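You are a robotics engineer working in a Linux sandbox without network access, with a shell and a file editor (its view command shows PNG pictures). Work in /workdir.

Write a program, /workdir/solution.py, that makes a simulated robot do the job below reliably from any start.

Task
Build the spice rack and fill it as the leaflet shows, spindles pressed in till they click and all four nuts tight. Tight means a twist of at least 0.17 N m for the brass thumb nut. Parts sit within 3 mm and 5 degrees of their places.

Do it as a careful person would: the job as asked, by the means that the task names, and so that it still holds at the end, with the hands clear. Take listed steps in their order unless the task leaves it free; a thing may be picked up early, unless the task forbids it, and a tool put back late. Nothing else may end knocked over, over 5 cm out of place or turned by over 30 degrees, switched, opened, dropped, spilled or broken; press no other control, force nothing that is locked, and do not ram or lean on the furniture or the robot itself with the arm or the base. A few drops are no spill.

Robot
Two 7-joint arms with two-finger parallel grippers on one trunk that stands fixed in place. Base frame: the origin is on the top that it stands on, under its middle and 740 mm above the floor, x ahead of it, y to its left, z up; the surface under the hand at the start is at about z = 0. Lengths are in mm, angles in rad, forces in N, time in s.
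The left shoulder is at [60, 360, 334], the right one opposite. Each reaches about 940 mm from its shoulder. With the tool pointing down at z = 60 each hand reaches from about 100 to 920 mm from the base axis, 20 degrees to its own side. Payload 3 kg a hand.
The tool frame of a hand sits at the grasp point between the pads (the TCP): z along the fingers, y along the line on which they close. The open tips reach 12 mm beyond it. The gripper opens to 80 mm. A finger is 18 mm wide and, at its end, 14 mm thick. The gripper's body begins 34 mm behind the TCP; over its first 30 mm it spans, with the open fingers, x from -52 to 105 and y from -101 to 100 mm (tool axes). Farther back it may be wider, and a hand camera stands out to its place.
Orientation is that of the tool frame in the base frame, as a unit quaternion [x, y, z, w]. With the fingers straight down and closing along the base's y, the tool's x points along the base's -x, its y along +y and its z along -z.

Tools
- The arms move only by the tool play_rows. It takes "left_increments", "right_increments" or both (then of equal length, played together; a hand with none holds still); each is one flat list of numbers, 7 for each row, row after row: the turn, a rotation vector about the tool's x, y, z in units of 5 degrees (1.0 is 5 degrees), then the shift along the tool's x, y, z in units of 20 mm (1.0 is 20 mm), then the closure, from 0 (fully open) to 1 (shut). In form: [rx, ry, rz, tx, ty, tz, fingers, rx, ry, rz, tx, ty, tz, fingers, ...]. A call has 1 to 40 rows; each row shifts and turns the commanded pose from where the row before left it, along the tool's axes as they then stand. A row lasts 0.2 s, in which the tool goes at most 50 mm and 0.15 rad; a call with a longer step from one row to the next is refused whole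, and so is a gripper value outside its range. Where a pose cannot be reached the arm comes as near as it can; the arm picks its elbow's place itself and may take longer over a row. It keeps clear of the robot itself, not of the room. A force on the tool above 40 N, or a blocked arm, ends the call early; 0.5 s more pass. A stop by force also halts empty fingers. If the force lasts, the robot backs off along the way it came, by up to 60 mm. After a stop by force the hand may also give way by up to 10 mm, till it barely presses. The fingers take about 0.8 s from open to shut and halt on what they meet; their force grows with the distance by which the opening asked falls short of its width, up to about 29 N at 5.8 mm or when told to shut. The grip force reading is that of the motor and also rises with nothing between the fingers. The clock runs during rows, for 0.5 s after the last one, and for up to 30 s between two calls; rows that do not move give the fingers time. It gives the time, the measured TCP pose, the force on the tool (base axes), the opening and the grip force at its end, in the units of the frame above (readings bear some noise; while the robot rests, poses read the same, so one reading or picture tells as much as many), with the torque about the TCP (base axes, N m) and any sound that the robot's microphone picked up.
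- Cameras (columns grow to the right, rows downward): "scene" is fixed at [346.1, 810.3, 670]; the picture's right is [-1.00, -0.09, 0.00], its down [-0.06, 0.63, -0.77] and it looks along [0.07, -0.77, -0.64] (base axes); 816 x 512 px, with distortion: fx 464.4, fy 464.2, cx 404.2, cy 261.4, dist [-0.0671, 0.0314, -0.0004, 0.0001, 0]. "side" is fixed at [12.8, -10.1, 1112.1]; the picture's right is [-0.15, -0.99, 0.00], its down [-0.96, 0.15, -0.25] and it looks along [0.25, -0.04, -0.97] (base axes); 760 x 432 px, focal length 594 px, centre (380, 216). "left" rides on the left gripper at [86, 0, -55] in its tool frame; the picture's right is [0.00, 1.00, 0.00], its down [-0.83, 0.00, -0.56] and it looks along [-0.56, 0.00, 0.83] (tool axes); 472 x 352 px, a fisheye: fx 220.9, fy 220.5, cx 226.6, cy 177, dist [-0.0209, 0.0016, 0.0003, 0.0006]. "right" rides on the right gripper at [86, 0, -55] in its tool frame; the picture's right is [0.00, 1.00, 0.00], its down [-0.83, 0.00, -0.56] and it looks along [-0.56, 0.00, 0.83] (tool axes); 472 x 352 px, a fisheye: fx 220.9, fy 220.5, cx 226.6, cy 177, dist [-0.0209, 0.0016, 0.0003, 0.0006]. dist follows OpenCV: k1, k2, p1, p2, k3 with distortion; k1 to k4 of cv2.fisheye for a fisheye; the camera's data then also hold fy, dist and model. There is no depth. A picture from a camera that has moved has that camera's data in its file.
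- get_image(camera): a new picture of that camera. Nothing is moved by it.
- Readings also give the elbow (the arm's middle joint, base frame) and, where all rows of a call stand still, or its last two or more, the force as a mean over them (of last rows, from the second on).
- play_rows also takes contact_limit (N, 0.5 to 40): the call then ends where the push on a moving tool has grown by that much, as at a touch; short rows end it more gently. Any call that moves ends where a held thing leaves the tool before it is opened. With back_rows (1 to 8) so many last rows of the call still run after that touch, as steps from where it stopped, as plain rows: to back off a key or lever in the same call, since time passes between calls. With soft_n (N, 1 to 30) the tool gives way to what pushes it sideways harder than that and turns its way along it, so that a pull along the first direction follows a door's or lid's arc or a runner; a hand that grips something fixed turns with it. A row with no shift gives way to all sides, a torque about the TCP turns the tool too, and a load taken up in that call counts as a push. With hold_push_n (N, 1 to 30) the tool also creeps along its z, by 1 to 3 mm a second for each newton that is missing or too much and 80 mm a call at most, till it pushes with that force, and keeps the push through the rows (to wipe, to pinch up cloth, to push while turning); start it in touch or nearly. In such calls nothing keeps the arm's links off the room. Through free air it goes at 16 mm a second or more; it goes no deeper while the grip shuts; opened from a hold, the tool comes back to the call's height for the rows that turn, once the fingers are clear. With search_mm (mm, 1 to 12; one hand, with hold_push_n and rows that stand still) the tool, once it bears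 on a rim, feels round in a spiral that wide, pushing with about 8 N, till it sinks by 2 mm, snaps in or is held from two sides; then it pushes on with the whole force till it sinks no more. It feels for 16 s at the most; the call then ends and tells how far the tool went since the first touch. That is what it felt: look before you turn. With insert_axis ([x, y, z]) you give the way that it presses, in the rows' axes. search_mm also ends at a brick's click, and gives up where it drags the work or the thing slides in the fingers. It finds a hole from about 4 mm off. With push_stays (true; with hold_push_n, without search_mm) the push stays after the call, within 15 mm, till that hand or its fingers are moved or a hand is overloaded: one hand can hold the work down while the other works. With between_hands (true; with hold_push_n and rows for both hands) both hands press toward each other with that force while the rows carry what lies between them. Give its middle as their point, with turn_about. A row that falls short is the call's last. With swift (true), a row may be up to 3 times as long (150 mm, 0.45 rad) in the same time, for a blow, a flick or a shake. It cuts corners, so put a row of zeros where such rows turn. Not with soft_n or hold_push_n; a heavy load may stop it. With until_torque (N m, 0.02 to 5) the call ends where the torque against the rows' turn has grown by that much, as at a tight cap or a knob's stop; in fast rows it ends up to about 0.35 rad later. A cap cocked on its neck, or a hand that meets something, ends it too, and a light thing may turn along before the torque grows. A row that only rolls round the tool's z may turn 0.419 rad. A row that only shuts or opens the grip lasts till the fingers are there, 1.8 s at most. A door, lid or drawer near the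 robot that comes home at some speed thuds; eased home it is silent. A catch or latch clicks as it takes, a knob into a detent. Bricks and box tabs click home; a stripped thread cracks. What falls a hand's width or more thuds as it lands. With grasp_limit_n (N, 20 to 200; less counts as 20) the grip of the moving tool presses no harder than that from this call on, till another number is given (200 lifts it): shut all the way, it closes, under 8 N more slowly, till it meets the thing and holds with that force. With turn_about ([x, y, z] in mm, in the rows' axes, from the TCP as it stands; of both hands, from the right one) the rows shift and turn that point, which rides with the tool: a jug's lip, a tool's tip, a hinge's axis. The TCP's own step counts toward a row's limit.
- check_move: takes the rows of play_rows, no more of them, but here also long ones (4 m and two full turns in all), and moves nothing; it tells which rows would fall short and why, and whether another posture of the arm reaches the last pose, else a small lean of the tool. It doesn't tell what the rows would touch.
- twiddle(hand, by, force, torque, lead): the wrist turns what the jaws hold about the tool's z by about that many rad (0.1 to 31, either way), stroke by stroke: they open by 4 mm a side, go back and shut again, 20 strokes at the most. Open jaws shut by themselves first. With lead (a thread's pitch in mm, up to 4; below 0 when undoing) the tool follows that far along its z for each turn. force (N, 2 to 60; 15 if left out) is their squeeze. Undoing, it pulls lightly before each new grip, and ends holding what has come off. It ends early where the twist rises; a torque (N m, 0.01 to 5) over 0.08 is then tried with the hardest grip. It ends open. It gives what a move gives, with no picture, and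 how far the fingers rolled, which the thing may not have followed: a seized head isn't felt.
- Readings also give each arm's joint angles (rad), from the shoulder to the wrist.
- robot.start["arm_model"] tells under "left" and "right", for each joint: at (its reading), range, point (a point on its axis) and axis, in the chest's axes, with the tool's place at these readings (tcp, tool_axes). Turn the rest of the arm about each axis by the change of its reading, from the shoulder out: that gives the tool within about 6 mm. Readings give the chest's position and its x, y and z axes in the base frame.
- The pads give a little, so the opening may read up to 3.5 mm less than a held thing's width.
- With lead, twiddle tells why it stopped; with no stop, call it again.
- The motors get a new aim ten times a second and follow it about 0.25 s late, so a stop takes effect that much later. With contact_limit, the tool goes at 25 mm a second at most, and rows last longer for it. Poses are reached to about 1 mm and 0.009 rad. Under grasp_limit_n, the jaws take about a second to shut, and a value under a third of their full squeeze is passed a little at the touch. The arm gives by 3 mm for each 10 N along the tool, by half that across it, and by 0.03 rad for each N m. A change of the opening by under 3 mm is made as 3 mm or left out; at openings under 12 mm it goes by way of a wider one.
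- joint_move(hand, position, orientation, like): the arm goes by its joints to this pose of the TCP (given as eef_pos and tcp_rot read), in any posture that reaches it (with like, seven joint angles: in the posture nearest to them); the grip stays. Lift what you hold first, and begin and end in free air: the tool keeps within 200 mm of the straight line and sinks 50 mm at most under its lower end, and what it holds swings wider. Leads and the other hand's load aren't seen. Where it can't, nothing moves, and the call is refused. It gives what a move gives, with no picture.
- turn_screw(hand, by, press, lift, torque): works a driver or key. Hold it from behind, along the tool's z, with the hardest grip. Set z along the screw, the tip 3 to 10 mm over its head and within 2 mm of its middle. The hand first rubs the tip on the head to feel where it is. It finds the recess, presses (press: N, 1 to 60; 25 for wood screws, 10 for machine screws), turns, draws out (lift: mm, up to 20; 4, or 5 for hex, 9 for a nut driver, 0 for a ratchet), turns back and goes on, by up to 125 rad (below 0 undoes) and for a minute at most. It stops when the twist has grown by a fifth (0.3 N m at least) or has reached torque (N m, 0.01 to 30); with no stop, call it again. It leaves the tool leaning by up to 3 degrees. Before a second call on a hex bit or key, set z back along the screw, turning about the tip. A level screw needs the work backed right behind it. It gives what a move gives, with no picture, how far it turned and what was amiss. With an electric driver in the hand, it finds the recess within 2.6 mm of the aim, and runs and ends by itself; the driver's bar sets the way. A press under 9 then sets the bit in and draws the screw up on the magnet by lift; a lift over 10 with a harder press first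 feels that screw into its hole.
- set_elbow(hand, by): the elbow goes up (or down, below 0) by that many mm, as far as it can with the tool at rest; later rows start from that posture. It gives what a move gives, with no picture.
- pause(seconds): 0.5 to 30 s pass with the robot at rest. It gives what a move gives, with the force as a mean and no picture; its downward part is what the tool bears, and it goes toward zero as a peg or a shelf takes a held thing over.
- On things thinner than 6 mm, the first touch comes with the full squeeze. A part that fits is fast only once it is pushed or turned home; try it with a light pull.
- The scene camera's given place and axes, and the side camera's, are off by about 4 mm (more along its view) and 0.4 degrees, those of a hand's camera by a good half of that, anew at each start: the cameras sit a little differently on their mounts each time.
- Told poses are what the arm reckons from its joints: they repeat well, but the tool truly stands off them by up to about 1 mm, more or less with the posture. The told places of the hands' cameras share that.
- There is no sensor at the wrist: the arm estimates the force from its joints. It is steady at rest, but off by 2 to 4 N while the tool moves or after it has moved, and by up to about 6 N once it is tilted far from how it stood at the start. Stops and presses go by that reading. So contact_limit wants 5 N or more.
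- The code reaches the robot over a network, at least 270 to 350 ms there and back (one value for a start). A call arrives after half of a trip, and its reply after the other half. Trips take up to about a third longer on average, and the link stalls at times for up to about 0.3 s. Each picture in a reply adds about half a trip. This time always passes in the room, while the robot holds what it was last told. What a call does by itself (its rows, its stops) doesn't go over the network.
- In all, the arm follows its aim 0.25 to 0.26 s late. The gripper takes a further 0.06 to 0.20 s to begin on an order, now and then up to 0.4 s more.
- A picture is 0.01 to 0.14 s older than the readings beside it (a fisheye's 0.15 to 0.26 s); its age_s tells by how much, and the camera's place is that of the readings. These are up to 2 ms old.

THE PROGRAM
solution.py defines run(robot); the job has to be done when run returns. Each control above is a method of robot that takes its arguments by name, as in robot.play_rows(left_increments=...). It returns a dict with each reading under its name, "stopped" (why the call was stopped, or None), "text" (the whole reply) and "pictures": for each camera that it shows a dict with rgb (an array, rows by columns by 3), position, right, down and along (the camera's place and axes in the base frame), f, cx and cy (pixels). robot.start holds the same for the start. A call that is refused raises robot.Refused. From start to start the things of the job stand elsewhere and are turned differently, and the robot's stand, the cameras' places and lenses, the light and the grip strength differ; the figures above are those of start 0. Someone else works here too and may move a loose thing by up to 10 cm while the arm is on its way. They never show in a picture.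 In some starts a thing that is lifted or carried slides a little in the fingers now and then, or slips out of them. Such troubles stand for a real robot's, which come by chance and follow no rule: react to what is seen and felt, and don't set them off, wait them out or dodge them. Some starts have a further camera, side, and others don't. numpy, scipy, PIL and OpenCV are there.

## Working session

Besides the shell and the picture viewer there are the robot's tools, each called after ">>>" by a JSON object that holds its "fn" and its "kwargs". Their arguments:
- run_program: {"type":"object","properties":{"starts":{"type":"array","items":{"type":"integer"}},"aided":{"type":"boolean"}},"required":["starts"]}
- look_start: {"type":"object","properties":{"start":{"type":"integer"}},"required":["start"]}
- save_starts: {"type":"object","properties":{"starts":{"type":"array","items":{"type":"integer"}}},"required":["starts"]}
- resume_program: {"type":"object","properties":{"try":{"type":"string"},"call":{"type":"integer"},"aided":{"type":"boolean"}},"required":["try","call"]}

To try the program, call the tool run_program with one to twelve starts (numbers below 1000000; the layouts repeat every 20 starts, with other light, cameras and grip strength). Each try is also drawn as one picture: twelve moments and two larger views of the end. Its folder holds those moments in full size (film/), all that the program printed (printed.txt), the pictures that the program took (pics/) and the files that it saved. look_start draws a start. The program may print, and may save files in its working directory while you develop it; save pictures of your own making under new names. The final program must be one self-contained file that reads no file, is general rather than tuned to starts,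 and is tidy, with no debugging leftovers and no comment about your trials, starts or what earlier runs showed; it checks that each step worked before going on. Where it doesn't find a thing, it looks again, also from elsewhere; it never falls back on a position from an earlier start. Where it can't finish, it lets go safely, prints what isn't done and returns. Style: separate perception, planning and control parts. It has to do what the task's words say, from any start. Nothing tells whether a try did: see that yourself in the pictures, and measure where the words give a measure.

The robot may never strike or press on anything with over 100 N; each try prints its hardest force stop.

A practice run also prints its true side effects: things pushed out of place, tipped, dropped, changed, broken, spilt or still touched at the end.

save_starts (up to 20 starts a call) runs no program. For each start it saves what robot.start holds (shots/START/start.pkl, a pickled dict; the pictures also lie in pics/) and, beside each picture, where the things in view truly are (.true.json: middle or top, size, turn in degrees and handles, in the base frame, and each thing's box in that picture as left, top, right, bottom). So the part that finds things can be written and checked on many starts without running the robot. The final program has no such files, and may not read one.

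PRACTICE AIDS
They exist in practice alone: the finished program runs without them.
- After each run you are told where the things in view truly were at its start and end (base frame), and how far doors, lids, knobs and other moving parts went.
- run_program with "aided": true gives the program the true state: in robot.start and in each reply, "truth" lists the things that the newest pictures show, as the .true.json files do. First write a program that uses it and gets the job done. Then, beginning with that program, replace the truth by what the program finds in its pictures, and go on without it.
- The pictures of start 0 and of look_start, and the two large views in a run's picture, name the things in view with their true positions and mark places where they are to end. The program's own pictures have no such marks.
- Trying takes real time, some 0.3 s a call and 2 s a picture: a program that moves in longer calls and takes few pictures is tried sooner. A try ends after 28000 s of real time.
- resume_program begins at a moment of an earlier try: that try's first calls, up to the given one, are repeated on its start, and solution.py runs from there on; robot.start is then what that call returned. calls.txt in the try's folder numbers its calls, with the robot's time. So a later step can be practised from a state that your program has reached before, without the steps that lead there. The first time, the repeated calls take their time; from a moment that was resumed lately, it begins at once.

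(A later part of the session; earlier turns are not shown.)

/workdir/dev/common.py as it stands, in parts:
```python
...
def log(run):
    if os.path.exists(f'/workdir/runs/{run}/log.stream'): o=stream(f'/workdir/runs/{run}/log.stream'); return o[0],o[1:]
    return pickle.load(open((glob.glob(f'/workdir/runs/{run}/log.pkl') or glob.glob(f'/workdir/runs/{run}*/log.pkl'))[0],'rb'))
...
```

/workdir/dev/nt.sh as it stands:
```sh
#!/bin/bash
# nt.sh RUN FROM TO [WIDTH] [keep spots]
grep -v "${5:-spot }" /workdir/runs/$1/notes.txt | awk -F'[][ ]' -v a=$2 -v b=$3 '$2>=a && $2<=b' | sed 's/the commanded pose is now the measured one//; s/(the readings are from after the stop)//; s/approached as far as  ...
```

>>> {"fn": "run_program", "kwargs": {"starts": [13,14,15,16,17,18,19,40,41,42,43,45], "aided": true}}

```text
start 13: the program ran to its end; ended at 1793 s after 499 calls; force stops 0; side effects: none; picture: runs/025_start13/film.png
truly, at the start (base frame, mm): rack shelf board middle [310.0, -142.0, 45.0], turned 162.0 degrees; end board middle [345.0, 13.0, 25.0], turned -159.0 degrees; end board middle [193.0, -333.0, 25.0], turned -17.0 degrees; bored rail middle [275.0, 209.0, 5.0], turned -4.0 degrees; grooved rail middle [418.0, 316.0, 5.0], turned -166.0 degrees; back board middle [451.0, -464.0, 46.0], turned 12.0 degrees; paprika jar middle [222.0, -640.0, 46.0], turned -38.0 degrees; turmeric jar middle [473.0, 41.0, 46.0], turned -22.0 degrees; oregano jar middle [228.0, -431.0, 46.0], turned -14.0 degrees; pepper jar middle [376.0, -323.0, 46.0], turned 114.0 degrees; gallery spindle middle [393.0, -428.0, 40.0], turned -78.0 degrees; gallery spindle middle [442.0, -417.0, 40.0], turned -78.0 degrees; gallery spindle middle [490.0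, -407.0, 40.0], turned -78.0 degrees; brass thumb nut middle [270.0, 131.0, 9.0], turned -102.0 degrees; brass thumb nut middle [289.0, 73.0, 9.0], turned 81.0 degrees; brass thumb nut middle [202.0, 106.0, 9.0], turned -59.0 degrees
truly, at the end (base frame, mm): rack shelf board middle [321.0, -148.0, 45.0], turned 150.0 degrees; end board middle [211.0, -85.0, 43.0], turned 150.0 degrees; end board middle [431.0, -211.0, 43.0], turned -30.0 degrees; bored rail middle [340.0, -115.0, 73.0], turned -30.0 degrees; grooved rail middle [302.0, -181.0, 73.0], turned 150.0 degrees; back board middle [302.0, -181.0, 42.0], turned 150.0 degrees; paprika jar middle [394.0, -189.0, 56.0], turned 82.0 degrees; turmeric jar middle [345.0, -163.0, 56.0], turned -22.0 degrees; oregano jar middle [296.0, -135.0, 56.0], turned -104.0 degrees; pepper jar middle [248.0, -107.0, 56.0], turned 113.0 degrees; gallery spindle middle [291.0, -87.0, 42.0], turned -10.0 degrees; gallery spindle middle [340.0, -115.0, 42.0], turned -45.0 degrees; gallery spindle middle [388.0, -143.0, 42.0], turned -45.0 degrees; brass thumb nut middle [230.0, -52.0, 86.0], turned -96.0 degrees; brass thumb nut middle [450.0, -179.0, 86.0], turned 37.0 degrees; brass thumb nut middle [412.0, -244.0, 86.0], turned -143.0 degrees
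[277] SETBACK the turning was stopped: the grip shut on nothing
[286] SETBACK the way down is not as planned
The rack is built and filled.
calls 499 sim 1792 real 1460 cpu 78

start 14: the program ran to its end; ended at 963 s after 551 calls; force stops 0; side effects: none; picture: runs/025_start14/film.png
truly, at the start (base frame, mm): rack shelf board middle [287.0, 133.0, 45.0], turned -88.0 degrees; end board middle [224.0, 382.0, 25.0], turned 151.0 degrees; end board middle [95.0, -144.0, 25.0], turned -111.0 degrees; bored rail middle [461.0, 464.0, 5.0], turned 8.0 degrees; grooved rail middle [201.0, 575.0, 5.0], turned -173.0 degrees; back board middle [415.0, -176.0, 46.0], turned -6.0 degrees; paprika jar middle [320.0, -268.0, 46.0], turned -124.0 degrees; turmeric jar middle [381.0, 93.0, 46.0], turned -168.0 degrees; oregano jar middle [184.0, -276.0, 46.0], turned 50.0 degrees; pepper jar middle [121.0, 112.0, 46.0], turned -1.0 degrees; gallery spindle middle [370.0, -123.0, 40.0], turned -96.0 degrees; gallery spindle middle [419.0, -128.0, 40.0], turned -96.0 degrees; gallery spindle middle [469.0, -133.0, 40.0], turned -96.0 degrees; brass thumb nut middle [326.0, 397.0, 9.0], turned 79.0 degrees; brass thumb nut middle [174.0, 70.0, 9.0], turned -130.0 degrees; brass thumb nut middle [430.0, 260.0, 9.0], turned 16.0 degrees
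truly, at the end (base frame, mm): rack shelf board middle [280.0, 81.0, 45.0], turned -89.0 degrees; end board middle [224.0, 382.0, 25.0], turned 151.0 degrees; end board middle [95.0, -144.0, 25.0], turned -111.0 degrees; bored rail middle [461.0, 464.0, 5.0], turned 8.0 degrees; grooved rail middle [201.0, 575.0, 5.0], turned -173.0 degrees; back board middle [318.0, 82.0, 42.0], turned -89.0 degrees; paprika jar middle [320.0, -268.0, 46.0], turned -124.0 degrees; turmeric jar middle [381.0, 93.0, 46.0], turned -168.0 degrees; oregano jar middle [184.0, -276.0, 46.0], turned 50.0 degrees; pepper jar middle [121.0, 112.0, 46.0], turned -1.0 degrees; gallery spindle middle [168.0, 39.0, 7.0], turned -46.0 degrees; gallery spindle middle [242.0, 80.0, 42.0], turned -61.0 degrees; gallery spindle middle [241.0, 136.0, 42.0], turned -63.0 degrees; brass thumb nut middle [326.0, 397.0, 9.0], turned 79.0 degrees; brass thumb nut middle [174.0, 70.0, 9.0], turned -130.0 degrees; brass thumb nut middle [430.0, 260.0, 9.0], turned 16.0 degrees
[158] SETBACK the right arm did not get there: stopped (right hand): the held thing left the tool; the command
[224] SETBACK not found: spindle
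[288] SETBACK not found: spindle
[352] SETBACK not found: spindle
[416] SETBACK not found: spindle
[480] SETBACK not found: spindle
[544] SETBACK not found: spindle
Stopped, because not found: spindle.
Not done: spindle, end board, end board, grooved rail, bored rail, nut, nut, nut, nut, red jar, yellow jar, green jar, black jar
calls 551 sim 963 real 577 cpu 59

start 15: the program ran to its end; ended at 1697 s after 501 calls; force stops 0; side effects: none; picture: runs/025_start15/film.png
truly, at the start (base frame, mm): rack shelf board middle [314.0, 48.0, 45.0], turned -85.0 degrees; end board middle [168.0, 78.0, 25.0], turned -126.0 degrees; end board middle [415.0, -437.0, 25.0], turned 33.0 degrees; bored rail middle [314.0, 359.0, 5.0], turned 1.0 degrees; grooved rail middle [355.0, 424.0, 5.0], turned -170.0 degrees; back board middle [274.0, -297.0, 46.0], turned -21.0 degrees; paprika jar middle [472.0, -56.0, 46.0], turned 31.0 degrees; turmeric jar middle [467.0, 37.0, 46.0], turned -3.0 degrees; oregano jar middle [149.0, -43.0, 46.0], turned 149.0 degrees; pepper jar middle [286.0, -437.0, 46.0], turned 171.0 degrees; gallery spindle middle [244.0, -234.0, 40.0], turned -111.0 degrees; gallery spindle middle [291.0, -252.0, 40.0], turned -111.0 degrees; gallery spindle middle [338.0, -270.0, 40.0], turned -111.0 degrees; brass thumb nut middle [331.0, 285.0, 9.0], turned -131.0 degrees; brass thumb nut middle [475.0, 312.0, 9.0], turned -37.0 degrees; brass thumb nut middle [399.0, 305.0, 9.0], turned 170.0 degrees
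truly, at the end (base frame, mm): rack shelf board middle [317.0, 45.0, 45.0], turned -88.0 degrees; end board middle [312.0, 172.0, 43.0], turned -88.0 degrees; end board middle [322.0, -81.0, 43.0], turned 92.0 degrees; bored rail middle [279.0, 44.0, 73.0], turned 92.0 degrees; grooved rail middle [355.0, 47.0, 73.0], turned 92.0 degrees; back board middle [355.0, 47.0, 42.0], turned 92.0 degrees; paprika jar middle [314.0, 129.0, 56.0], turned 108.0 degrees; turmeric jar middle [316.0, 74.0, 56.0], turned -2.0 degrees; oregano jar middle [318.0, 17.0, 56.0], turned 151.0 degrees; pepper jar middle [320.0, -39.0, 56.0], turned 8.0 degrees; gallery spindle middle [279.0, 44.0, 42.0], turned -118.0 degrees; gallery spindle middle [281.0, -12.0, 42.0], turned -178.0 degrees; gallery spindle middle [277.0, 100.0, 42.0], turned -103.0 degrees; brass thumb nut middle [284.0, -83.0, 86.0], turned 129.0 degrees; brass thumb nut middle [360.0, -80.0, 86.0], turned -79.0 degrees; brass thumb nut middle [274.0, 171.0, 86.0], turned 175.0 degrees
[223] SETBACK the grooved rail did not go in
[232] SETBACK the way down is not as planned
The rack is built and filled.
calls 501 sim 1697 real 1351 cpu 77

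start 16: the program ran to its end; ended at 2444 s after 966 calls; force stops 0; side effects: none; picture: runs/025_start16/film.png
truly, at the start (base frame, mm): rack shelf board middle [189.0, -192.0, 45.0], turned 163.0 degrees; end board middle [325.0, 95.0, 25.0], turned 104.0 degrees; end board middle [359.0, -327.0, 25.0], turned 76.0 degrees; bored rail middle [446.0, 154.0, 5.0], turned -2.0 degrees; grooved rail middle [280.0, 271.0, 5.0], turned -148.0 degrees; back board middle [377.0, -499.0, 46.0], turned -24.0 degrees; paprika jar middle [283.0, -600.0, 46.0], turned -57.0 degrees; turmeric jar middle [458.0, -242.0, 46.0], turned -64.0 degrees; oregano jar middle [214.0, -490.0, 46.0], turned -4.0 degrees; pepper jar middle [393.0, -98.0, 46.0], turned 110.0 degrees; gallery spindle middle [350.0, -435.0, 40.0], turned -114.0 degrees; gallery spindle middle [396.0, -455.0, 40.0], turned -114.0 degrees; gallery spindle middle [442.0, -475.0, 40.0], turned -114.0 degrees; brass thumb nut middle [468.0, -101.0, 9.0], turned 81.0 degrees; brass thumb nut middle [276.0, -17.0, 9.0], turned 4.0 degrees; brass thumb nut middle [210.0, -67.0, 9.0], turned 175.0 degrees
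truly, at the end (base frame, mm): rack shelf board middle [354.0, -93.0, 45.0], turned 88.0 degrees; end board middle [349.0, -220.0, 43.0], turned -92.0 degrees; end board middle [359.0, 34.0, 43.0], turned -92.0 degrees; bored rail middle [392.0, -94.0, 73.0], turned -92.0 degrees; grooved rail middle [316.0, -91.0, 73.0], turned -92.0 degrees; back board middle [316.0, -92.0, 42.0], turned -92.0 degrees; paprika jar middle [351.0, -177.0, 56.0], turned 0.0 degrees; turmeric jar middle [353.0, -120.0, 56.0], turned -111.0 degrees; oregano jar middle [356.0, -65.0, 56.0], turned 68.0 degrees; pepper jar middle [155.0, -17.0, 22.0], turned 156.0 degrees; gallery spindle middle [394.0, -39.0, 42.0], turned -61.0 degrees; gallery spindle middle [392.0, -94.0, 42.0], turned -63.0 degrees; gallery spindle middle [390.0, -150.0, 42.0], turned -38.0 degrees; brass thumb nut middle [311.0, -218.0, 86.0], turned 109.0 degrees; brass thumb nut middle [387.0, -221.0, 86.0], turned 151.0 degrees; brass thumb nut middle [321.0, 36.0, 86.0], turned 128.0 degrees
[573] SETBACK the right hand did not get there: stopped in row 5 (right hand): the held thing left the tool; t
[639] SETBACK not found: black jar
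[703] SETBACK not found: black jar
[767] SETBACK not found: black jar
[831] SETBACK not found: black jar
[895] SETBACK not found: black jar
[959] SETBACK not found: black jar
Stopped, because not found: black jar.
Not done: black jar
calls 966 sim 2444 real 1644 cpu 111

start 17: the program ran to its end; ended at 2268 s after 617 calls; force stops 1, the hardest at 40 N; side effects: none; picture: runs/025_start17/film.png
truly, at the start (base frame, mm): rack shelf board middle [364.0, -205.0, 45.0], turned 19.0 degrees; end board middle [190.0, 137.0, 25.0], turned 162.0 degrees; end board middle [344.0, -344.0, 25.0], turned -79.0 degrees; bored rail middle [421.0, 97.0, 5.0], turned -176.0 degrees; grooved rail middle [415.0, 237.0, 5.0], turned -3.0 degrees; back board middle [354.0, -504.0, 46.0], turned 5.0 degrees; paprika jar middle [99.0, -182.0, 46.0], turned 18.0 degrees; turmeric jar middle [282.0, -37.0, 46.0], turned 14.0 degrees; oregano jar middle [352.0, -619.0, 46.0], turned 164.0 degrees; pepper jar middle [448.0, -374.0, 46.0], turned 28.0 degrees; gallery spindle middle [300.0, -460.0, 40.0], turned -85.0 degrees; gallery spindle middle [350.0, -456.0, 40.0], turned -85.0 degrees; gallery spindle middle [400.0, -452.0, 40.0], turned -85.0 degrees; brass thumb nut middle [157.0, -13.0, 9.0], turned 47.0 degrees; brass thumb nut middle [395.0, 331.0, 9.0], turned 135.0 degrees; brass thumb nut middle [449.0, -3.0, 9.0], turned -101.0 degrees
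truly, at the end (base frame, mm): rack shelf board middle [295.0, -87.0, 45.0], turned 80.0 degrees; end board middle [274.0, -212.0, 43.0], turned 80.0 degrees; end board middle [316.0, 38.0, 43.0], turned -100.0 degrees; bored rail middle [333.0, -94.0, 73.0], turned -100.0 degrees; grooved rail middle [258.0, -81.0, 73.0], turned -100.0 degrees; back board middle [258.0, -81.0, 42.0], turned 80.0 degrees; paprika jar middle [281.0, -170.0, 56.0], turned -37.0 degrees; turmeric jar middle [291.0, -115.0, 56.0], turned -25.0 degrees; oregano jar middle [301.0, -60.0, 56.0], turned -116.0 degrees; pepper jar middle [309.0, -5.0, 56.0], turned 48.0 degrees; gallery spindle middle [342.0, -39.0, 42.0], turned 97.0 degrees; gallery spindle middle [333.0, -94.0, 42.0], turned -10.0 degrees; gallery spindle middle [324.0, -149.0, 42.0], turned -69.0 degrees; brass thumb nut middle [354.0, 31.0, 86.0], turned 75.0 degrees; brass thumb nut middle [279.0, 44.0, 86.0], turned -178.0 degrees; brass thumb nut middle [312.0, -219.0, 86.0], turned -80.0 degrees
[332] SETBACK the turning was stopped: the grip shut on nothing
[343] SETBACK the way down is not as planned
[365] SETBACK the turning was stopped: the force on the tool passed its limit at 40 N (the readings are from a
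[373] SETBACK the way down is not as planned
[494] SETBACK the turning was stopped: the grip shut on nothing
[502] SETBACK the way down is not as planned
The rack is built and filled.
calls 617 sim 2268 real 1803 cpu 87

start 18: the program ran to its end; ended at 1968 s after 624 calls; force stops 0; side effects: none; picture: runs/025_start18/film.png
truly, at the start (base frame, mm): rack shelf board middle [243.0, 167.0, 45.0], turned 93.0 degrees; end board middle [353.0, 388.0, 25.0], turned 142.0 degrees; end board middle [123.0, -214.0, 25.0], turned -71.0 degrees; bored rail middle [228.0, 563.0, 5.0], turned -3.0 degrees; grooved rail middle [367.0, 494.0, 5.0], turned 0.0 degrees; back board middle [297.0, -168.0, 46.0], turned -37.0 degrees; paprika jar middle [249.0, -309.0, 46.0], turned -113.0 degrees; turmeric jar middle [359.0, 240.0, 46.0], turned 12.0 degrees; oregano jar middle [349.0, 2.0, 46.0], turned 106.0 degrees; pepper jar middle [81.0, -89.0, 46.0], turned 65.0 degrees; gallery spindle middle [286.0, -100.0, 40.0], turned -127.0 degrees; gallery spindle middle [326.0, -130.0, 40.0], turned -127.0 degrees; gallery spindle middle [366.0, -159.0, 40.0], turned -127.0 degrees; brass thumb nut middle [232.0, 629.0, 9.0], turned 95.0 degrees; brass thumb nut middle [106.0, 81.0, 9.0], turned 142.0 degrees; brass thumb nut middle [352.0, 83.0, 9.0], turned -83.0 degrees
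truly, at the end (base frame, mm): rack shelf board middle [296.0, 182.0, 45.0], turned 78.0 degrees; end board middle [323.0, 306.0, 43.0], turned 78.0 degrees; end board middle [269.0, 58.0, 43.0], turned -102.0 degrees; bored rail middle [333.0, 174.0, 73.0], turned -102.0 degrees; grooved rail middle [259.0, 190.0, 73.0], turned -102.0 degrees; back board middle [259.0, 191.0, 42.0], turned -102.0 degrees; paprika jar middle [278.0, 100.0, 56.0], turned -168.0 degrees; turmeric jar middle [290.0, 154.0, 56.0], turned 44.0 degrees; oregano jar middle [302.0, 210.0, 56.0], turned 153.0 degrees; pepper jar middle [313.0, 265.0, 56.0], turned 157.0 degrees; gallery spindle middle [345.0, 229.0, 42.0], turned 62.0 degrees; gallery spindle middle [333.0, 174.0, 42.0], turned -102.0 degrees; gallery spindle middle [321.0, 120.0, 42.0], turned -73.0 degrees; brass thumb nut middle [232.0, 66.0, 86.0], turned -68.0 degrees; brass thumb nut middle [360.0, 298.0, 86.0], turned 22.0 degrees; brass thumb nut middle [286.0, 315.0, 86.0], turned -51.0 degrees
[262] SETBACK the end board did not go in
[278] SETBACK the way down is not as planned
[348] SETBACK the jaws did not close on the nut
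[491] SETBACK the left hand did not get there: stopped in row 4 (left hand): the held thing left the tool; the
The rack is built and filled.
calls 624 sim 1968 real 1500 cpu 112

start 19: the program ran to its end; ended at 1685 s after 534 calls; force stops 0; side effects: sr nut1 is still touched; picture: runs/025_start19/film.png
truly, at the start (base frame, mm): rack shelf board middle [324.0, 129.0, 45.0], turned -88.0 degrees; end board middle [211.0, 104.0, 25.0], turned 172.0 degrees; end board middle [466.0, 71.0, 25.0], turned 122.0 degrees; bored rail middle [367.0, 444.0, 5.0], turned -173.0 degrees; grooved rail middle [383.0, 625.0, 5.0], turned 178.0 degrees; back board middle [387.0, -190.0, 46.0], turned 0.0 degrees; paprika jar middle [191.0, -145.0, 46.0], turned -81.0 degrees; turmeric jar middle [463.0, 265.0, 46.0], turned -116.0 degrees; oregano jar middle [226.0, -280.0, 46.0], turned 126.0 degrees; pepper jar middle [505.0, -10.0, 46.0], turned -66.0 degrees; gallery spindle middle [337.0, -142.0, 40.0], turned -90.0 degrees; gallery spindle middle [387.0, -142.0, 40.0], turned -90.0 degrees; gallery spindle middle [437.0, -142.0, 40.0], turned -90.0 degrees; brass thumb nut middle [341.0, 519.0, 9.0], turned -63.0 degrees; brass thumb nut middle [143.0, 432.0, 9.0], turned 129.0 degrees; brass thumb nut middle [406.0, 328.0, 9.0], turned 113.0 degrees
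truly, at the end (base frame, mm): rack shelf board middle [321.0, 142.0, 45.0], turned -100.0 degrees; end board middle [299.0, 17.0, 43.0], turned 80.0 degrees; end board middle [343.0, 267.0, 43.0], turned -100.0 degrees; bored rail middle [284.0, 149.0, 73.0], turned 80.0 degrees; grooved rail middle [358.0, 135.0, 73.0], turned -100.0 degrees; back board middle [358.0, 135.0, 42.0], turned -100.0 degrees; paprika jar middle [191.0, -145.0, 46.0], turned -81.0 degrees; turmeric jar middle [463.0, 265.0, 46.0], turned -116.0 degrees; oregano jar middle [226.0, -280.0, 46.0], turned 126.0 degrees; pepper jar middle [505.0, -10.0, 46.0], turned -66.0 degrees; gallery spindle middle [274.0, 94.0, 42.0], turned -99.0 degrees; gallery spindle middle [283.0, 149.0, 42.0], turned -72.0 degrees; gallery spindle middle [293.0, 204.0, 42.0], turned -68.0 degrees; brass thumb nut middle [306.0, 274.0, 86.0], turned 167.0 degrees; brass thumb nut middle [159.0, 37.0, 68.0], turned 163.0 degrees; brass thumb nut middle [336.0, 10.0, 86.0], turned 72.0 degrees
[208] SETBACK the fingers met something above the grooved rail
[214] SETBACK the way down is not as planned
[248] SETBACK the left arm did not get there: stopped (left hand): the held thing left the tool; the commanded
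[333] SETBACK the turning was stopped: the grip shut on nothing
[344] SETBACK the way down is not as planned
[478] SETBACK the left arm finds no way
[479] SETBACK the left arm finds no way
[485] SETBACK the left hand did not get there: out of reach
[485] SETBACK the left arm finds no way
[493] SETBACK the left arm finds no way
[500] SETBACK the left arm finds no way
[507] SETBACK the left arm finds no way
Stopped, because the left arm finds no way.
Not done: nut, red jar, yellow jar, green jar, black jar
calls 534 sim 1685 real 1446 cpu 165

start 40: the program ran to its end; ended at 1930 s after 613 calls; force stops 0; side effects: none; picture: runs/025_start40/film.png
truly, at the start (base frame, mm): rack shelf board middle [252.0, -32.0, 45.0], turned -9.0 degrees; end board middle [245.0, 220.0, 25.0], turned 98.0 degrees; end board middle [356.0, -181.0, 25.0], turned -16.0 degrees; bored rail middle [462.0, 411.0, 5.0], turned -168.0 degrees; grooved rail middle [365.0, 300.0, 5.0], turned 14.0 degrees; back board middle [288.0, -383.0, 46.0], turned 13.0 degrees; paprika jar middle [472.0, -439.0, 46.0], turned -28.0 degrees; turmeric jar middle [189.0, 154.0, 46.0], turned 121.0 degrees; oregano jar middle [384.0, -507.0, 46.0], turned 46.0 degrees; pepper jar middle [411.0, -283.0, 46.0], turned -167.0 degrees; gallery spindle middle [228.0, -348.0, 40.0], turned -77.0 degrees; gallery spindle middle [277.0, -336.0, 40.0], turned -77.0 degrees; gallery spindle middle [325.0, -325.0, 40.0], turned -77.0 degrees; brass thumb nut middle [365.0, 77.0, 9.0], turned 70.0 degrees; brass thumb nut middle [433.0, 57.0, 9.0], turned -80.0 degrees; brass thumb nut middle [195.0, 93.0, 9.0], turned 92.0 degrees
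truly, at the end (base frame, mm): rack shelf board middle [264.0, -32.0, 45.0], turned -100.0 degrees; end board middle [287.0, 93.0, 43.0], turned 80.0 degrees; end board middle [242.0, -157.0, 43.0], turned -100.0 degrees; bored rail middle [227.0, -25.0, 73.0], turned 80.0 degrees; grooved rail middle [302.0, -39.0, 73.0], turned 80.0 degrees; back board middle [302.0, -39.0, 42.0], turned 80.0 degrees; paprika jar middle [280.0, 51.0, 56.0], turned 22.0 degrees; turmeric jar middle [269.0, -4.0, 56.0], turned 66.0 degrees; oregano jar middle [259.0, -59.0, 56.0], turned 35.0 degrees; pepper jar middle [250.0, -114.0, 56.0], turned 123.0 degrees; gallery spindle middle [217.0, -80.0, 42.0], turned -175.0 degrees; gallery spindle middle [227.0, -25.0, 42.0], turned 110.0 degrees; gallery spindle middle [237.0, 30.0, 42.0], turned -55.0 degrees; brass thumb nut middle [204.0, -150.0, 86.0], turned -45.0 degrees; brass thumb nut middle [279.0, -164.0, 86.0], turned 123.0 degrees; brass thumb nut middle [324.0, 86.0, 86.0], turned -121.0 degrees
[138] SETBACK the spindle did not go in
[435] SETBACK the right hand did not get there: stopped in row 4 (right hand): the held thing left the tool; t
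The rack is built and filled.
calls 613 sim 1930 real 1438 cpu 88

start 41: the program ran to its end; ended at 2312 s after 569 calls; force stops 0; side effects: none; picture: runs/025_start41/film.png
truly, at the start (base frame, mm): rack shelf board middle [236.0, -206.0, 45.0], turned -90.0 degrees; end board middle [97.0, -175.0, 25.0], turned -1.0 degrees; end board middle [365.0, -592.0, 25.0], turned -43.0 degrees; bored rail middle [179.0, 85.0, 5.0], turned 11.0 degrees; grooved rail middle [294.0, 257.0, 5.0], turned -17.0 degrees; back board middle [257.0, -465.0, 46.0], turned 18.0 degrees; paprika jar middle [257.0, -568.0, 46.0], turned 47.0 degrees; turmeric jar middle [336.0, -113.0, 46.0], turned -57.0 degrees; oregano jar middle [-21.0, -488.0, 46.0], turned -52.0 degrees; pepper jar middle [352.0, -251.0, 46.0], turned -14.0 degrees; gallery spindle middle [194.0, -436.0, 40.0], turned -72.0 degrees; gallery spindle middle [242.0, -420.0, 40.0], turned -72.0 degrees; gallery spindle middle [289.0, -404.0, 40.0], turned -72.0 degrees; brass thumb nut middle [135.0, -96.0, 9.0], turned -52.0 degrees; brass thumb nut middle [345.0, -48.0, 9.0], turned 26.0 degrees; brass thumb nut middle [134.0, -48.0, 9.0], turned -106.0 degrees
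truly, at the end (base frame, mm): rack shelf board middle [393.0, 337.0, 45.0], turned -48.0 degrees; end board middle [477.0, 242.0, 43.0], turned -48.0 degrees; end board middle [308.0, 432.0, 43.0], turned 132.0 degrees; bored rail middle [365.0, 312.0, 73.0], turned -48.0 degrees; grooved rail middle [422.0, 362.0, 73.0], turned -48.0 degrees; back board middle [421.0, 362.0, 42.0], turned 132.0 degrees; paprika jar middle [257.0, -568.0, 46.0], turned 47.0 degrees; turmeric jar middle [336.0, -113.0, 46.0], turned -57.0 degrees; oregano jar middle [-21.0, -488.0, 46.0], turned -52.0 degrees; pepper jar middle [352.0, -251.0, 46.0], turned -14.0 degrees; gallery spindle middle [402.0, 270.0, 42.0], turned 177.0 degrees; gallery spindle middle [365.0, 312.0, 42.0], turned -164.0 degrees; gallery spindle middle [327.0, 353.0, 42.0], turned 132.0 degrees; brass thumb nut middle [135.0, -96.0, 9.0], turned -52.0 degrees; brass thumb nut middle [345.0, -48.0, 9.0], turned 26.0 degrees; brass thumb nut middle [134.0, -48.0, 9.0], turned -106.0 degrees
[332] SETBACK the turning was stopped: the grip shut on nothing
[341] SETBACK the way down is not as planned
[358] SETBACK the turning was stopped: the grip shut on nothing
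[366] SETBACK the way down is not as planned
[414] SETBACK the nut did not come tight
[458] SETBACK the turning was stopped: the grip shut on nothing
[466] SETBACK the way down is not as planned
[506] SETBACK the turning was stopped: the grip shut on nothing
[514] SETBACK the way down is not as planned
[559] SETBACK the turning was stopped: the grip shut on nothing
Stopped, because the turning was stopped: the grip shut on nothing.
Not done: nut, nut, nut, nut, red jar, yellow jar, green jar, black jar
calls 569 sim 2311 real 1951 cpu 80

start 42: the program ran to its end; ended at 1675 s after 525 calls; force stops 0; side effects: none; picture: runs/025_start42/film.png
truly, at the start (base frame, mm): rack shelf board middle [186.0, 98.0, 45.0], turned -180.0 degrees; end board middle [214.0, -2.0, 25.0], turned 59.0 degrees; end board middle [173.0, -273.0, 25.0], turned 63.0 degrees; bored rail middle [409.0, 372.0, 5.0], turned 5.0 degrees; grooved rail middle [262.0, 425.0, 5.0], turned -2.0 degrees; back board middle [434.0, -198.0, 46.0], turned -3.0 degrees; paprika jar middle [321.0, -406.0, 46.0], turned 77.0 degrees; turmeric jar middle [409.0, 93.0, 46.0], turned 24.0 degrees; oregano jar middle [104.0, -123.0, 46.0], turned -143.0 degrees; pepper jar middle [379.0, -11.0, 46.0], turned 8.0 degrees; gallery spindle middle [386.0, -148.0, 40.0], turned -93.0 degrees; gallery spindle middle [436.0, -150.0, 40.0], turned -93.0 degrees; gallery spindle middle [486.0, -153.0, 40.0], turned -93.0 degrees; brass thumb nut middle [193.0, 365.0, 9.0], turned 172.0 degrees; brass thumb nut middle [347.0, 492.0, 9.0], turned 9.0 degrees; brass thumb nut middle [386.0, 315.0, 9.0], turned -89.0 degrees
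truly, at the end (base frame, mm): rack shelf board middle [361.0, 58.0, 45.0], turned 160.0 degrees; end board middle [242.0, 102.0, 43.0], turned -20.0 degrees; end board middle [470.0, 273.0, 11.0], turned 42.0 degrees; bored rail middle [375.0, 94.0, 77.0], turned 160.0 degrees; grooved rail middle [380.0, 41.0, 23.0], turned -18.0 degrees; back board middle [348.0, 23.0, 42.0], turned 160.0 degrees; paprika jar middle [321.0, -406.0, 46.0], turned 77.0 degrees; turmeric jar middle [401.0, -31.0, 46.0], turned 18.0 degrees; oregano jar middle [104.0, -123.0, 46.0], turned -143.0 degrees; pepper jar middle [358.0, -38.0, 46.0], turned -15.0 degrees; gallery spindle middle [322.0, 113.0, 42.0], turned -112.0 degrees; gallery spindle middle [427.0, 74.0, 42.0], turned -94.0 degrees; gallery spindle middle [375.0, 94.0, 42.0], turned -99.0 degrees; brass thumb nut middle [193.0, 365.0, 9.0], turned 172.0 degrees; brass thumb nut middle [494.0, 50.0, 83.0], turned 134.0 degrees; brass thumb nut middle [248.0, 106.0, 77.0], turned -133.0 degrees
[210] SETBACK the left hand did not get there: stopped in row 4 (left hand): the arm was blocked (arm near the
[223] SETBACK the way down is not as planned
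[281] SETBACK the way down is not as planned
[339] SETBACK the way down is not as planned
[354] SETBACK the nut did not come tight
[409] SETBACK the nut did not go in
[434] SETBACK the turning was stopped: the grip shut on nothing
[442] SETBACK the way down is not as planned
[453] SETBACK the jaws did not close on the nut
[466] SETBACK the jaws did not close on the nut
[481] SETBACK the turning was stopped: the grip shut on nothing
[492] SETBACK the way down is not as planned
[500] SETBACK the jaws did not close on the nut
[514] SETBACK the turning was stopped: the grip shut on nothing
Stopped, because the turning was stopped: the grip shut on nothing.
Not done: nut, nut, red jar, yellow jar, green jar, black jar
calls 525 sim 1674 real 1466 cpu 123

start 43: the program ran to its end; ended at 2344 s after 832 calls; force stops 1, the hardest at 40 N; side effects: none; picture: runs/025_start43/film.png
truly, at the start (base frame, mm): rack shelf board middle [365.0, -299.0, 45.0], turned 172.0 degrees; end board middle [428.0, -149.0, 25.0], turned 153.0 degrees; end board middle [216.0, -172.0, 25.0], turned 70.0 degrees; bored rail middle [282.0, 204.0, 5.0], turned 1.0 degrees; grooved rail middle [335.0, 351.0, 5.0], turned 36.0 degrees; back board middle [257.0, -522.0, 46.0], turned -12.0 degrees; paprika jar middle [234.0, -676.0, 46.0], turned -51.0 degrees; turmeric jar middle [415.0, 47.0, 46.0], turned -130.0 degrees; oregano jar middle [511.0, -554.0, 46.0], turned 21.0 degrees; pepper jar middle [60.0, -222.0, 46.0], turned -139.0 degrees; gallery spindle middle [218.0, -465.0, 40.0], turned -102.0 degrees; gallery spindle middle [267.0, -475.0, 40.0], turned -102.0 degrees; gallery spindle middle [316.0, -485.0, 40.0], turned -102.0 degrees; brass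 thumb nut middle [445.0, -51.0, 9.0], turned 140.0 degrees; brass thumb nut middle [332.0, -39.0, 9.0], turned 120.0 degrees; brass thumb nut middle [179.0, 35.0, 9.0], turned -169.0 degrees
truly, at the end (base frame, mm): rack shelf board middle [304.0, 33.0, 45.0], turned 97.0 degrees; end board middle [320.0, -93.0, 43.0], turned 97.0 degrees; end board middle [289.0, 159.0, 43.0], turned -83.0 degrees; bored rail middle [342.0, 38.0, 73.0], turned -83.0 degrees; grooved rail middle [267.0, 28.0, 73.0], turned -83.0 degrees; back board middle [267.0, 28.0, 42.0], turned -83.0 degrees; paprika jar middle [314.0, -51.0, 56.0], turned 91.0 degrees; turmeric jar middle [308.0, 5.0, 56.0], turned -93.0 degrees; oregano jar middle [301.0, 61.0, 56.0], turned 58.0 degrees; pepper jar middle [295.0, 116.0, 56.0], turned 108.0 degrees; gallery spindle middle [335.0, 93.0, 42.0], turned 69.0 degrees; gallery spindle middle [342.0, 38.0, 42.0], turned 57.0 degrees; gallery spindle middle [349.0, -18.0, 42.0], turned -41.0 degrees; brass thumb nut middle [251.0, 155.0, 86.0], turned 89.0 degrees; brass thumb nut middle [327.0, 164.0, 86.0], turned -137.0 degrees; brass thumb nut middle [282.0, -98.0, 86.0], turned -149.0 degrees
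[146] SETBACK the right hand did not get there: stopped in row 4 (right hand): the held thing left the tool; t
[240] SETBACK the way down is not as planned
[258] SETBACK the left hand did not get there: stopped in row 3 (left hand): the held thing left the tool; the
[303] SETBACK the way down is not as planned
[352] SETBACK the grooved rail did not go in
[500] SETBACK the left hand did not get there: stopped in row 5 (left hand): the held thing left the tool; the
[537] SETBACK the jaws did not close on the nut
[577] SETBACK the nut did not go in
[612] SETBACK the nut did not go in
[622] SETBACK the left hand did not get there: stopped in row 4 (left hand): the held thing left the tool; the
[692] SETBACK the way down is not as planned
[799] SETBACK the fingers met something above the black jar
The rack is built and filled.
calls 832 sim 2344 real 1773 cpu 177

start 45: the program ran to its end; ended at 1949 s after 765 calls; force stops 0; side effects: none; picture: runs/025_start45/film.png
truly, at the start (base frame, mm): rack shelf board middle [304.0, -175.0, 45.0], turned 91.0 degrees; end board middle [219.0, 65.0, 25.0], turned -4.0 degrees; end board middle [211.0, -658.0, 25.0], turned 65.0 degrees; bored rail middle [169.0, 200.0, 5.0], turned 2.0 degrees; grooved rail middle [463.0, 222.0, 5.0], turned -10.0 degrees; back board middle [365.0, -500.0, 46.0], turned 16.0 degrees; paprika jar middle [435.0, -293.0, 46.0], turned 48.0 degrees; turmeric jar middle [454.0, 82.0, 46.0], turned -27.0 degrees; oregano jar middle [196.0, -395.0, 46.0], turned -108.0 degrees; pepper jar middle [483.0, -92.0, 46.0], turned 116.0 degrees; gallery spindle middle [304.0, -467.0, 40.0], turned -74.0 degrees; gallery spindle middle [352.0, -454.0, 40.0], turned -74.0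 degrees; gallery spindle middle [400.0, -440.0, 40.0], turned -74.0 degrees; brass thumb nut middle [326.0, 96.0, 9.0], turned 74.0 degrees; brass thumb nut middle [368.0, 42.0, 9.0], turned 121.0 degrees; brass thumb nut middle [64.0, 112.0, 9.0], turned 78.0 degrees
truly, at the end (base frame, mm): rack shelf board middle [298.0, -164.0, 45.0], turned 84.0 degrees; end board middle [310.0, -38.0, 43.0], turned -96.0 degrees; end board middle [285.0, -290.0, 43.0], turned 84.0 degrees; bored rail middle [336.0, -167.0, 73.0], turned 84.0 degrees; grooved rail middle [260.0, -160.0, 73.0], turned -96.0 degrees; back board middle [260.0, -160.0, 42.0], turned 84.0 degrees; paprika jar middle [447.0, 254.0, 22.0], turned -39.0 degrees; turmeric jar middle [454.0, 82.0, 46.0], turned -27.0 degrees; oregano jar middle [319.0, 101.0, 46.0], turned -168.0 degrees; pepper jar middle [483.0, -92.0, 46.0], turned 116.0 degrees; gallery spindle middle [341.0, -112.0, 42.0], turned 115.0 degrees; gallery spindle middle [335.0, -168.0, 42.0], turned -35.0 degrees; gallery spindle middle [330.0, -223.0, 42.0], turned -50.0 degrees; brass thumb nut middle [323.0, -294.0, 86.0], turned -28.0 degrees; brass thumb nut middle [272.0, -34.0, 86.0], turned 17.0 degrees; brass thumb nut middle [64.0, 112.0, 9.0], turned 78.0 degrees
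[292] SETBACK the way down is not as planned
[374] SETBACK the right arm did not get there: stopped (right hand): the held thing left the tool; the command
[438] SETBACK not found: red jar
[502] SETBACK not found: red jar
[566] SETBACK not found: red jar
[630] SETBACK not found: red jar
[694] SETBACK not found: red jar
[758] SETBACK not found: red jar
Stopped, because not found: red jar.
Not done: nut, red jar, yellow jar, green jar, black jar
calls 765 sim 1949 real 1370 cpu 91
```

```bash
cd /workdir && cat > dev/slips.py <<'EOF'
from common import *
import sys,glob,re
for d in sorted(sum((glob.glob(f'/workdir/runs/{p}*') for p in sys.argv[1:]),[])):
    run=d.split('/')[-1]
    try: st,it=log(run)
    except Exception: continue
    notes=open(d+'/notes.txt').read()
    for i,(n,k,r) in enumerate(it):
        if isinstance(r,dict) and 'held thing' in (r.get('stopped') or ''):
            h='left' if '(left' in r['stopped'] else 'right'
            g=[(int(a),b) for a,b in re.findall(r'\[(\d+) \d+s\] +grip (.*)',notes) if int(a)<=i][-1]
            kind=[b for a,b in re.findall(r'\[(\d+) \d+s\] ([a-z ]+) by ',notes) if int(a)<=i][-1]
            r0=it[g[0]-1][2]; p0=np.array(r0[h+'_eef_pos']); p=np.array(r[h+'_eef_pos'])
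            print(run[4:],i+1,kind,n,'calls since grip',i+1-g[0],'dt %.1f'%(r['time']-r0['time']),'moved',np.round(p-p0),'grip',r0[h+'_grip_force'],r.get('heard'))
EOF
cd dev && python3 slips.py 020 022 025; cd ..; grep -c "LOAD MOVED" runs/025*/notes.txt | cut -d/ -f2- | tr '\n' ' '
```

```text
start25 212 end board play_rows calls since grip 2 dt 3.4 moved [ -0.   0. 108.] grip 43.3 thud
start29 181 spindle joint_move calls since grip 27 dt 67.3 moved [ 26. 505. 142.] grip 26.4 thud
start32 362 nut play_rows calls since grip 2 dt 2.8 moved [ 0. -0. 36.] grip 32.1 None
start32 405 nut play_rows calls since grip 1 dt 1.6 moved [ 0.  0. 20.] grip 31.7 None
start14 157 spindle joint_move calls since grip 7 dt 11.2 moved [-126.  150.  117.] grip 23.8 thud
start16 573 black jar play_rows calls since grip 2 dt 3.3 moved [  0.  -1. 107.] grip 24.8 None
start18 491 red jar play_rows calls since grip 2 dt 3.4 moved [-0.  0. 79.] grip 41.9 None
start19 247 bored rail joint_move calls since grip 3 dt 5.1 moved [ 25. -38. 120.] grip 24.3 thud
start40 435 nut play_rows calls since grip 1 dt 1.8 moved [-0.  0. 20.] grip 45.2 None
start43 146 spindle play_rows calls since grip 2 dt 3.1 moved [-0.  1. 83.] grip 20.1 None
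start43 258 end board play_rows calls since grip 26 dt 43.6 moved [ 55. 308.  88.] grip 19.9 None
start43 500 nut play_rows calls since grip 2 dt 3.3 moved [  0.  -0. 109.] grip 20.1 None
start43 622 nut play_rows calls since grip 2 dt 2.9 moved [-1. -0. 84.] grip 20.2 None
start45 373 red jar joint_move calls since grip 4 dt 8.1 moved [-34. 491. 109.] grip 33.9 thud
025_start13/notes.txt:0 025_start14/notes.txt:0 025_start15/notes.txt:0 025_start16/notes.txt:0 025_start17/notes.txt:0 025_start18/notes.txt:0 025_start19/notes.txt:0 025_start40/notes.txt:2 025_start41/notes.txt:0 025_start42/notes.txt:0 025_start43/notes.txt:0 025_start45/notes.txt:0 
```

```bash
cd /workdir && dev/nt.sh 025_start13 255 310 200; echo; dev/nt.sh 025_start41 318 372 200
```

```text
[257 543s] load z -0.6 pitch 0.0 0.67>0.67 n33
[257 543s] TRUE shelf [0.2 0.5 0.5] tilt 0 yaw -0.2
[260 550s] down [ 0.2 -0.4 6. ]
[262 611s] twiddle: rolled: 16.005 | strokes: 7
[262 611s] nut 16.0 [-1.9 3.3 0. ]
[264 672s] twiddle: rolled: 16.005 | strokes: 7
[264 672s] nut 32.0 [ 0.9 5.2 -0.1]
[266 708s] twiddle: rolled: 5.568 | strokes: 4 | stopped: torque
[266 708s] nut 37.6 [0. 3.9 1.1]
[267 716s] twiddle: rolled: 0.506 | strokes: 1
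[268 722s] twiddle: rolled: 0.506 | strokes: 1
[269 729s] twiddle: rolled: 0.506 | strokes: 1
[271 742s] twiddle: rolled: 0.209 | strokes: 2 | stopped: torque
[271 742s] nut 37.8 [0. 1.9 1.6]
[272 749s] twiddle: rolled: 0.506 | strokes: 1
[273 761s] twiddle: rolled: 0.506 | strokes: 1
[274 768s] twiddle: rolled: 0.506 | strokes: 1
[276 789s] twiddle: rolled: 0.035 | strokes: 2 | stopped: torque
[276 789s] nut 37.8 [-0.7 0. 1.7]
[277 806s] twiddle: rolled: 0.279 | strokes: 1 | stopped: the grip shut on nothing
[277 806s] SETBACK the turning was stopped: the grip shut on nothing
[279 809s] nut by left cost 0.5 tilt 0.0 x 0
[286 819s] TRUE shelf [1. 0.8 0.5] tilt 0 yaw 0.1
[286 819s] SETBACK the way down is not as planned
[286 819s] nut by left cost 0.4 tilt 0.0 x 0
[292 831s] TRUE shelf [0.7 0.4 0.5] tilt 0 yaw -0.1
[296 851s] twiddle: rolled: 0.209 | strokes: 2 | stopped: torque
[296 851s] nut 0.2 [-0.3 0. -0.1]
[297 858s] twiddle: rolled: 0.506 | strokes: 1
[298 872s] twiddle: rolled: 0.506 | strokes: 2
[299 885s] twiddle: rolled: 0.297 | strokes: 2 | stopped: torque
[300 886s] nut by right cost 0.1 tilt 0.0 x 0

[319 910s] twiddle: rolled: 0.035 | strokes: 2 | stopped: torque
[319 910s] nut 37.9 [ 0.5 -0.4 -4.6]
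[320 917s] twiddle: rolled: 0.506 | strokes: 1
[321 922s] twiddle: rolled: 0.506 | strokes: 1
[322 929s] twiddle: rolled: 0.506 | strokes: 1
[324 942s] twiddle: rolled: 0.052 | strokes: 2 | stopped: torque
[324 942s] nut 37.9 [ 0.1 0.4 -4.3]
[325 948s] twiddle: rolled: 0.506 | strokes: 1
[326 955s] twiddle: rolled: 0.506 | strokes: 1
[327 961s] twiddle: rolled: 0.506 | strokes: 1
[329 982s] twiddle: rolled: 0.035 | strokes: 2 | stopped: torque
[329 982s] nut 38.0 [-0.2 0.4 -4.9]
[330 989s] twiddle: rolled: 0.506 | strokes: 1
[331 995s] twiddle: rolled: 0.506 | strokes: 1
[332 1010s] twiddle: rolled: 0.192 | strokes: 1 | stopped: the grip shut on nothing
[332 1010s] SETBACK the turning was stopped: the grip shut on nothing
[334 1013s] nut by left cost 0.4 tilt 0.0 x 0
[341 1022s] TRUE shelf [ 0.2 -0.5 0.5] tilt 0 yaw 0.1
[341 1022s] SETBACK the way down is not as planned
[341 1022s] nut by left cost 0.5 tilt 0.0 x 0
[346 1033s] TRUE shelf [ 0.1 -0.5 0.5] tilt 0 yaw 0.1
[350 1052s] twiddle: rolled: 0.209 | strokes: 2 | stopped: torque
[350 1052s] nut 0.2 [ 0.1 -0.6 -0.1]
[351 1059s] twiddle: rolled: 0.506 | strokes: 1
[352 1071s] twiddle: rolled: 0.506 | strokes: 1
[353 1078s] twiddle: rolled: 0.506 | strokes: 1
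[355 1099s] twiddle: rolled: 0.209 | strokes: 2 | stopped: torque
[355 1099s] nut 0.4 [-0.3 0. 0.2]
[356 1106s] twiddle: rolled: 0.506 | strokes: 1
[357 1112s] twiddle: rolled: 0.506 | strokes: 1
[358 1128s] twiddle: rolled: 0.017 | strokes: 1 | stopped: the grip shut on nothing
[358 1128s] SETBACK the turning was stopped: the grip shut on nothing
[360 1130s] nut by left cost 0.8 tilt 0.0 x 0
[366 1141s] TRUE shelf [ 1.2 -1.4 0.5] tilt 0 yaw 0.6
[366 1141s] SETBACK the way down is not as planned
[366 1141s] nut by left cost 0.8 tilt 0.0 x 0
[371 1152s] TRUE shelf [ 1.3 -1. 0.5] tilt 0 yaw 0.5
```

```bash
cd /workdir && cat > dev/tw.py <<'EOF'
from common import *
import sys,glob,re
for d in sorted(sum((glob.glob(f'/workdir/runs/{p}*') for p in sys.argv[1:]),[])):
    run=d.split('/')[-1]; st,it=log(run); out=[]; last=-9
    G={h:np.median([r[h+'_grip_force'] for n,k,r in it if isinstance(r,dict) and r.get(h+'_grip_force',0)>10] or [0]) for h in('left','right')}
    for i,(n,k,r) in enumerate(it):
        if n=='twiddle' and isinstance(r,dict):
            if i-last>3: out.append('\n   %d%s'%(i+1,k['hand'][0]))
            last=i; s=r['stopped'] or ''
            if k['by']>1 and not s: continue
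            out.append('%s/%s%s'%(('%.2f'%k['torque'])[2:],re.search(r'strokes: (\d+)',r['text'])[1],'T' if 'twist' in s else 'N' if 'nothing' in s else 'F' if s else ''))
    print(run[4:],'grip %.0f %.0f'%(G['left'],G['right']),' '.join(out))
EOF
cd dev && python3 tw.py 025 022_start24 022_start30 020
```

```text
start25 grip 43 43 
   331l 12/4T 25/4T 
   359l 12/5T 25/2T 
   387l 12/5T 25/2T 
   420l 12/5T 25/2T
start24 grip 27 27 
   248l 12/5T 25/2T 
   279r 12/5T 
   311l 12/5T 25/2T 
   341l 12/5T 25/2T
start30 grip 25 25 
   373r 12/0F 
   398l 12/4T 25/2T 
   427l 12/5T 25/2T 
   483l 12/4T 25/2T
start13 grip 37 37 
   262l 12/4T 26/1 22/1 19/1 12/2T 26/1 22/1 19/1 12/2T 26/1N 
   296l 12/2T 26/1 22/2 19/2T 
   327r 12/4T 26/2T 
   356r 12/4T 26/2T 
   384r 12/6T 26/2 22/1 19/2T
start14 grip 0 24 
start15 grip 40 40 
   302l 12/4T 26/2T 
   337r 12/5T 26/2T 
   368r 12/5T 26/2T 
   395r 12/5T 26/2T
start16 grip 25 25 
   316l 12/4T 26/2T 
   370r 12/5T 26/2T 
   427r 12/5T 26/2T 
   480l 12/5T 26/2T
start17 grip 28 28 
   315r 12/4T 26/2 22/1 19/1 12/2T 26/2 22/1 19/1 12/2T 26/1 22/1 19/1N 
   352l 12/2T 26/1 22/1 19/1 12/2T 26/1 22/1 19/1 12/2T 26/1 22/1 19/0F 
   382l 12/3T 26/1 22/1 19/1 12/2T 26/1 22/2 19/2T 
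   413l 12/5T 26/2 22/1 19/1 12/2T 26/1 22/1 19/2T 
   453r 12/5T 26/2T 
   484l 12/5T 26/2 22/1 19/1 12/2T 26/1N 
   511l 12/2T 26/1 22/1 19/1 12/2T 26/1 22/2 19/2T
start18 grip 42 42 
   371r 12/5T 26/2T 
   405r 12/5T 26/2T 
   436r 12/5T 26/2T 
   471l 12/5T 26/2T
start19 grip 24 24 
   326r 12/5T 26/2 22/1 19/1N 
   353l 12/2T 26/1 22/1 19/2T 
   407r 12/5T 26/2T 
   462l 12/5T 26/2T
start40 grip 45 45 
   301l 12/4T 26/1 22/2T 
   335r 12/5T 26/2T 
   366l 12/4T 26/2T 
   492l 12/4T 26/2T
start41 grip 28 28 
   300l 12/4T 26/1 22/1 19/1 12/2T 26/1 22/1 19/1 12/2T 26/1 22/1 19/1 12/2T 26/1 22/1 19/1 12/2T 26/1 22/1 19/1 12/2T 26/1 22/1 19/1N 
   350l 12/2T 26/1 22/1 19/1 12/2T 26/1 22/1 19/1N 
   375l 12/2T 26/1 22/1 19/1 12/2T 26/1 22/1 19/1 12/2T 26/1 22/1 19/1 12/2T 26/1 22/1 19/1 12/2T 26/1 22/1 19/1 12/2T 26/1 22/1 19/1 12/2T 26/1 22/1 19/1 12/2T 26/1 22/1 19/1 
   425l 12/2T 26/1 22/1 19/1 12/2T 26/1 22/1 19/1 12/2T 26/1 22/1 19/1 12/2T 26/1 22/1 19/1 12/2T 26/1 22/1 19/1 12/2T 26/1 22/1 19/1 12/2T 26/1 22/1 19/1N 
   475l 12/2T 26/1 22/1 19/1 12/2T 26/1 22/1 19/1 12/2T 26/1 22/1 19/1 12/2T 26/1 22/1 19/1 12/2T 26/1 22/1 19/1 12/2T 26/1 22/1 19/1 12/2T 26/1N 
   528r 12/2T 26/1 22/1 19/1 12/2T 26/1 22/1 19/1 12/2T 26/1 22/1 19/1 12/2T 26/1 22/1 19/1 12/2T 26/1 22/1 19/1 12/2T 26/1 22/1 19/1 12/2T 26/1N
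start42 grip 22 22 
   316l 12/4T 26/2 22/2T 
   350l 
   368r 12/7T 26/1 22/2T 
   434r 12/5N 
   481r 12/1N 
   514r 12/1N
start43 grip 20 20 
   421r 12/4T 26/2T 
   454l 12/4T 26/1 22/2T 
   483l 12/5T 26/2 22/2T 
   703l 12/4T 26/2T
start45 grip 34 34 
   267l 12/4T 26/2 22/2T 
   303l 12/4T 26/2T 
   332l 12/5T 26/2T
```

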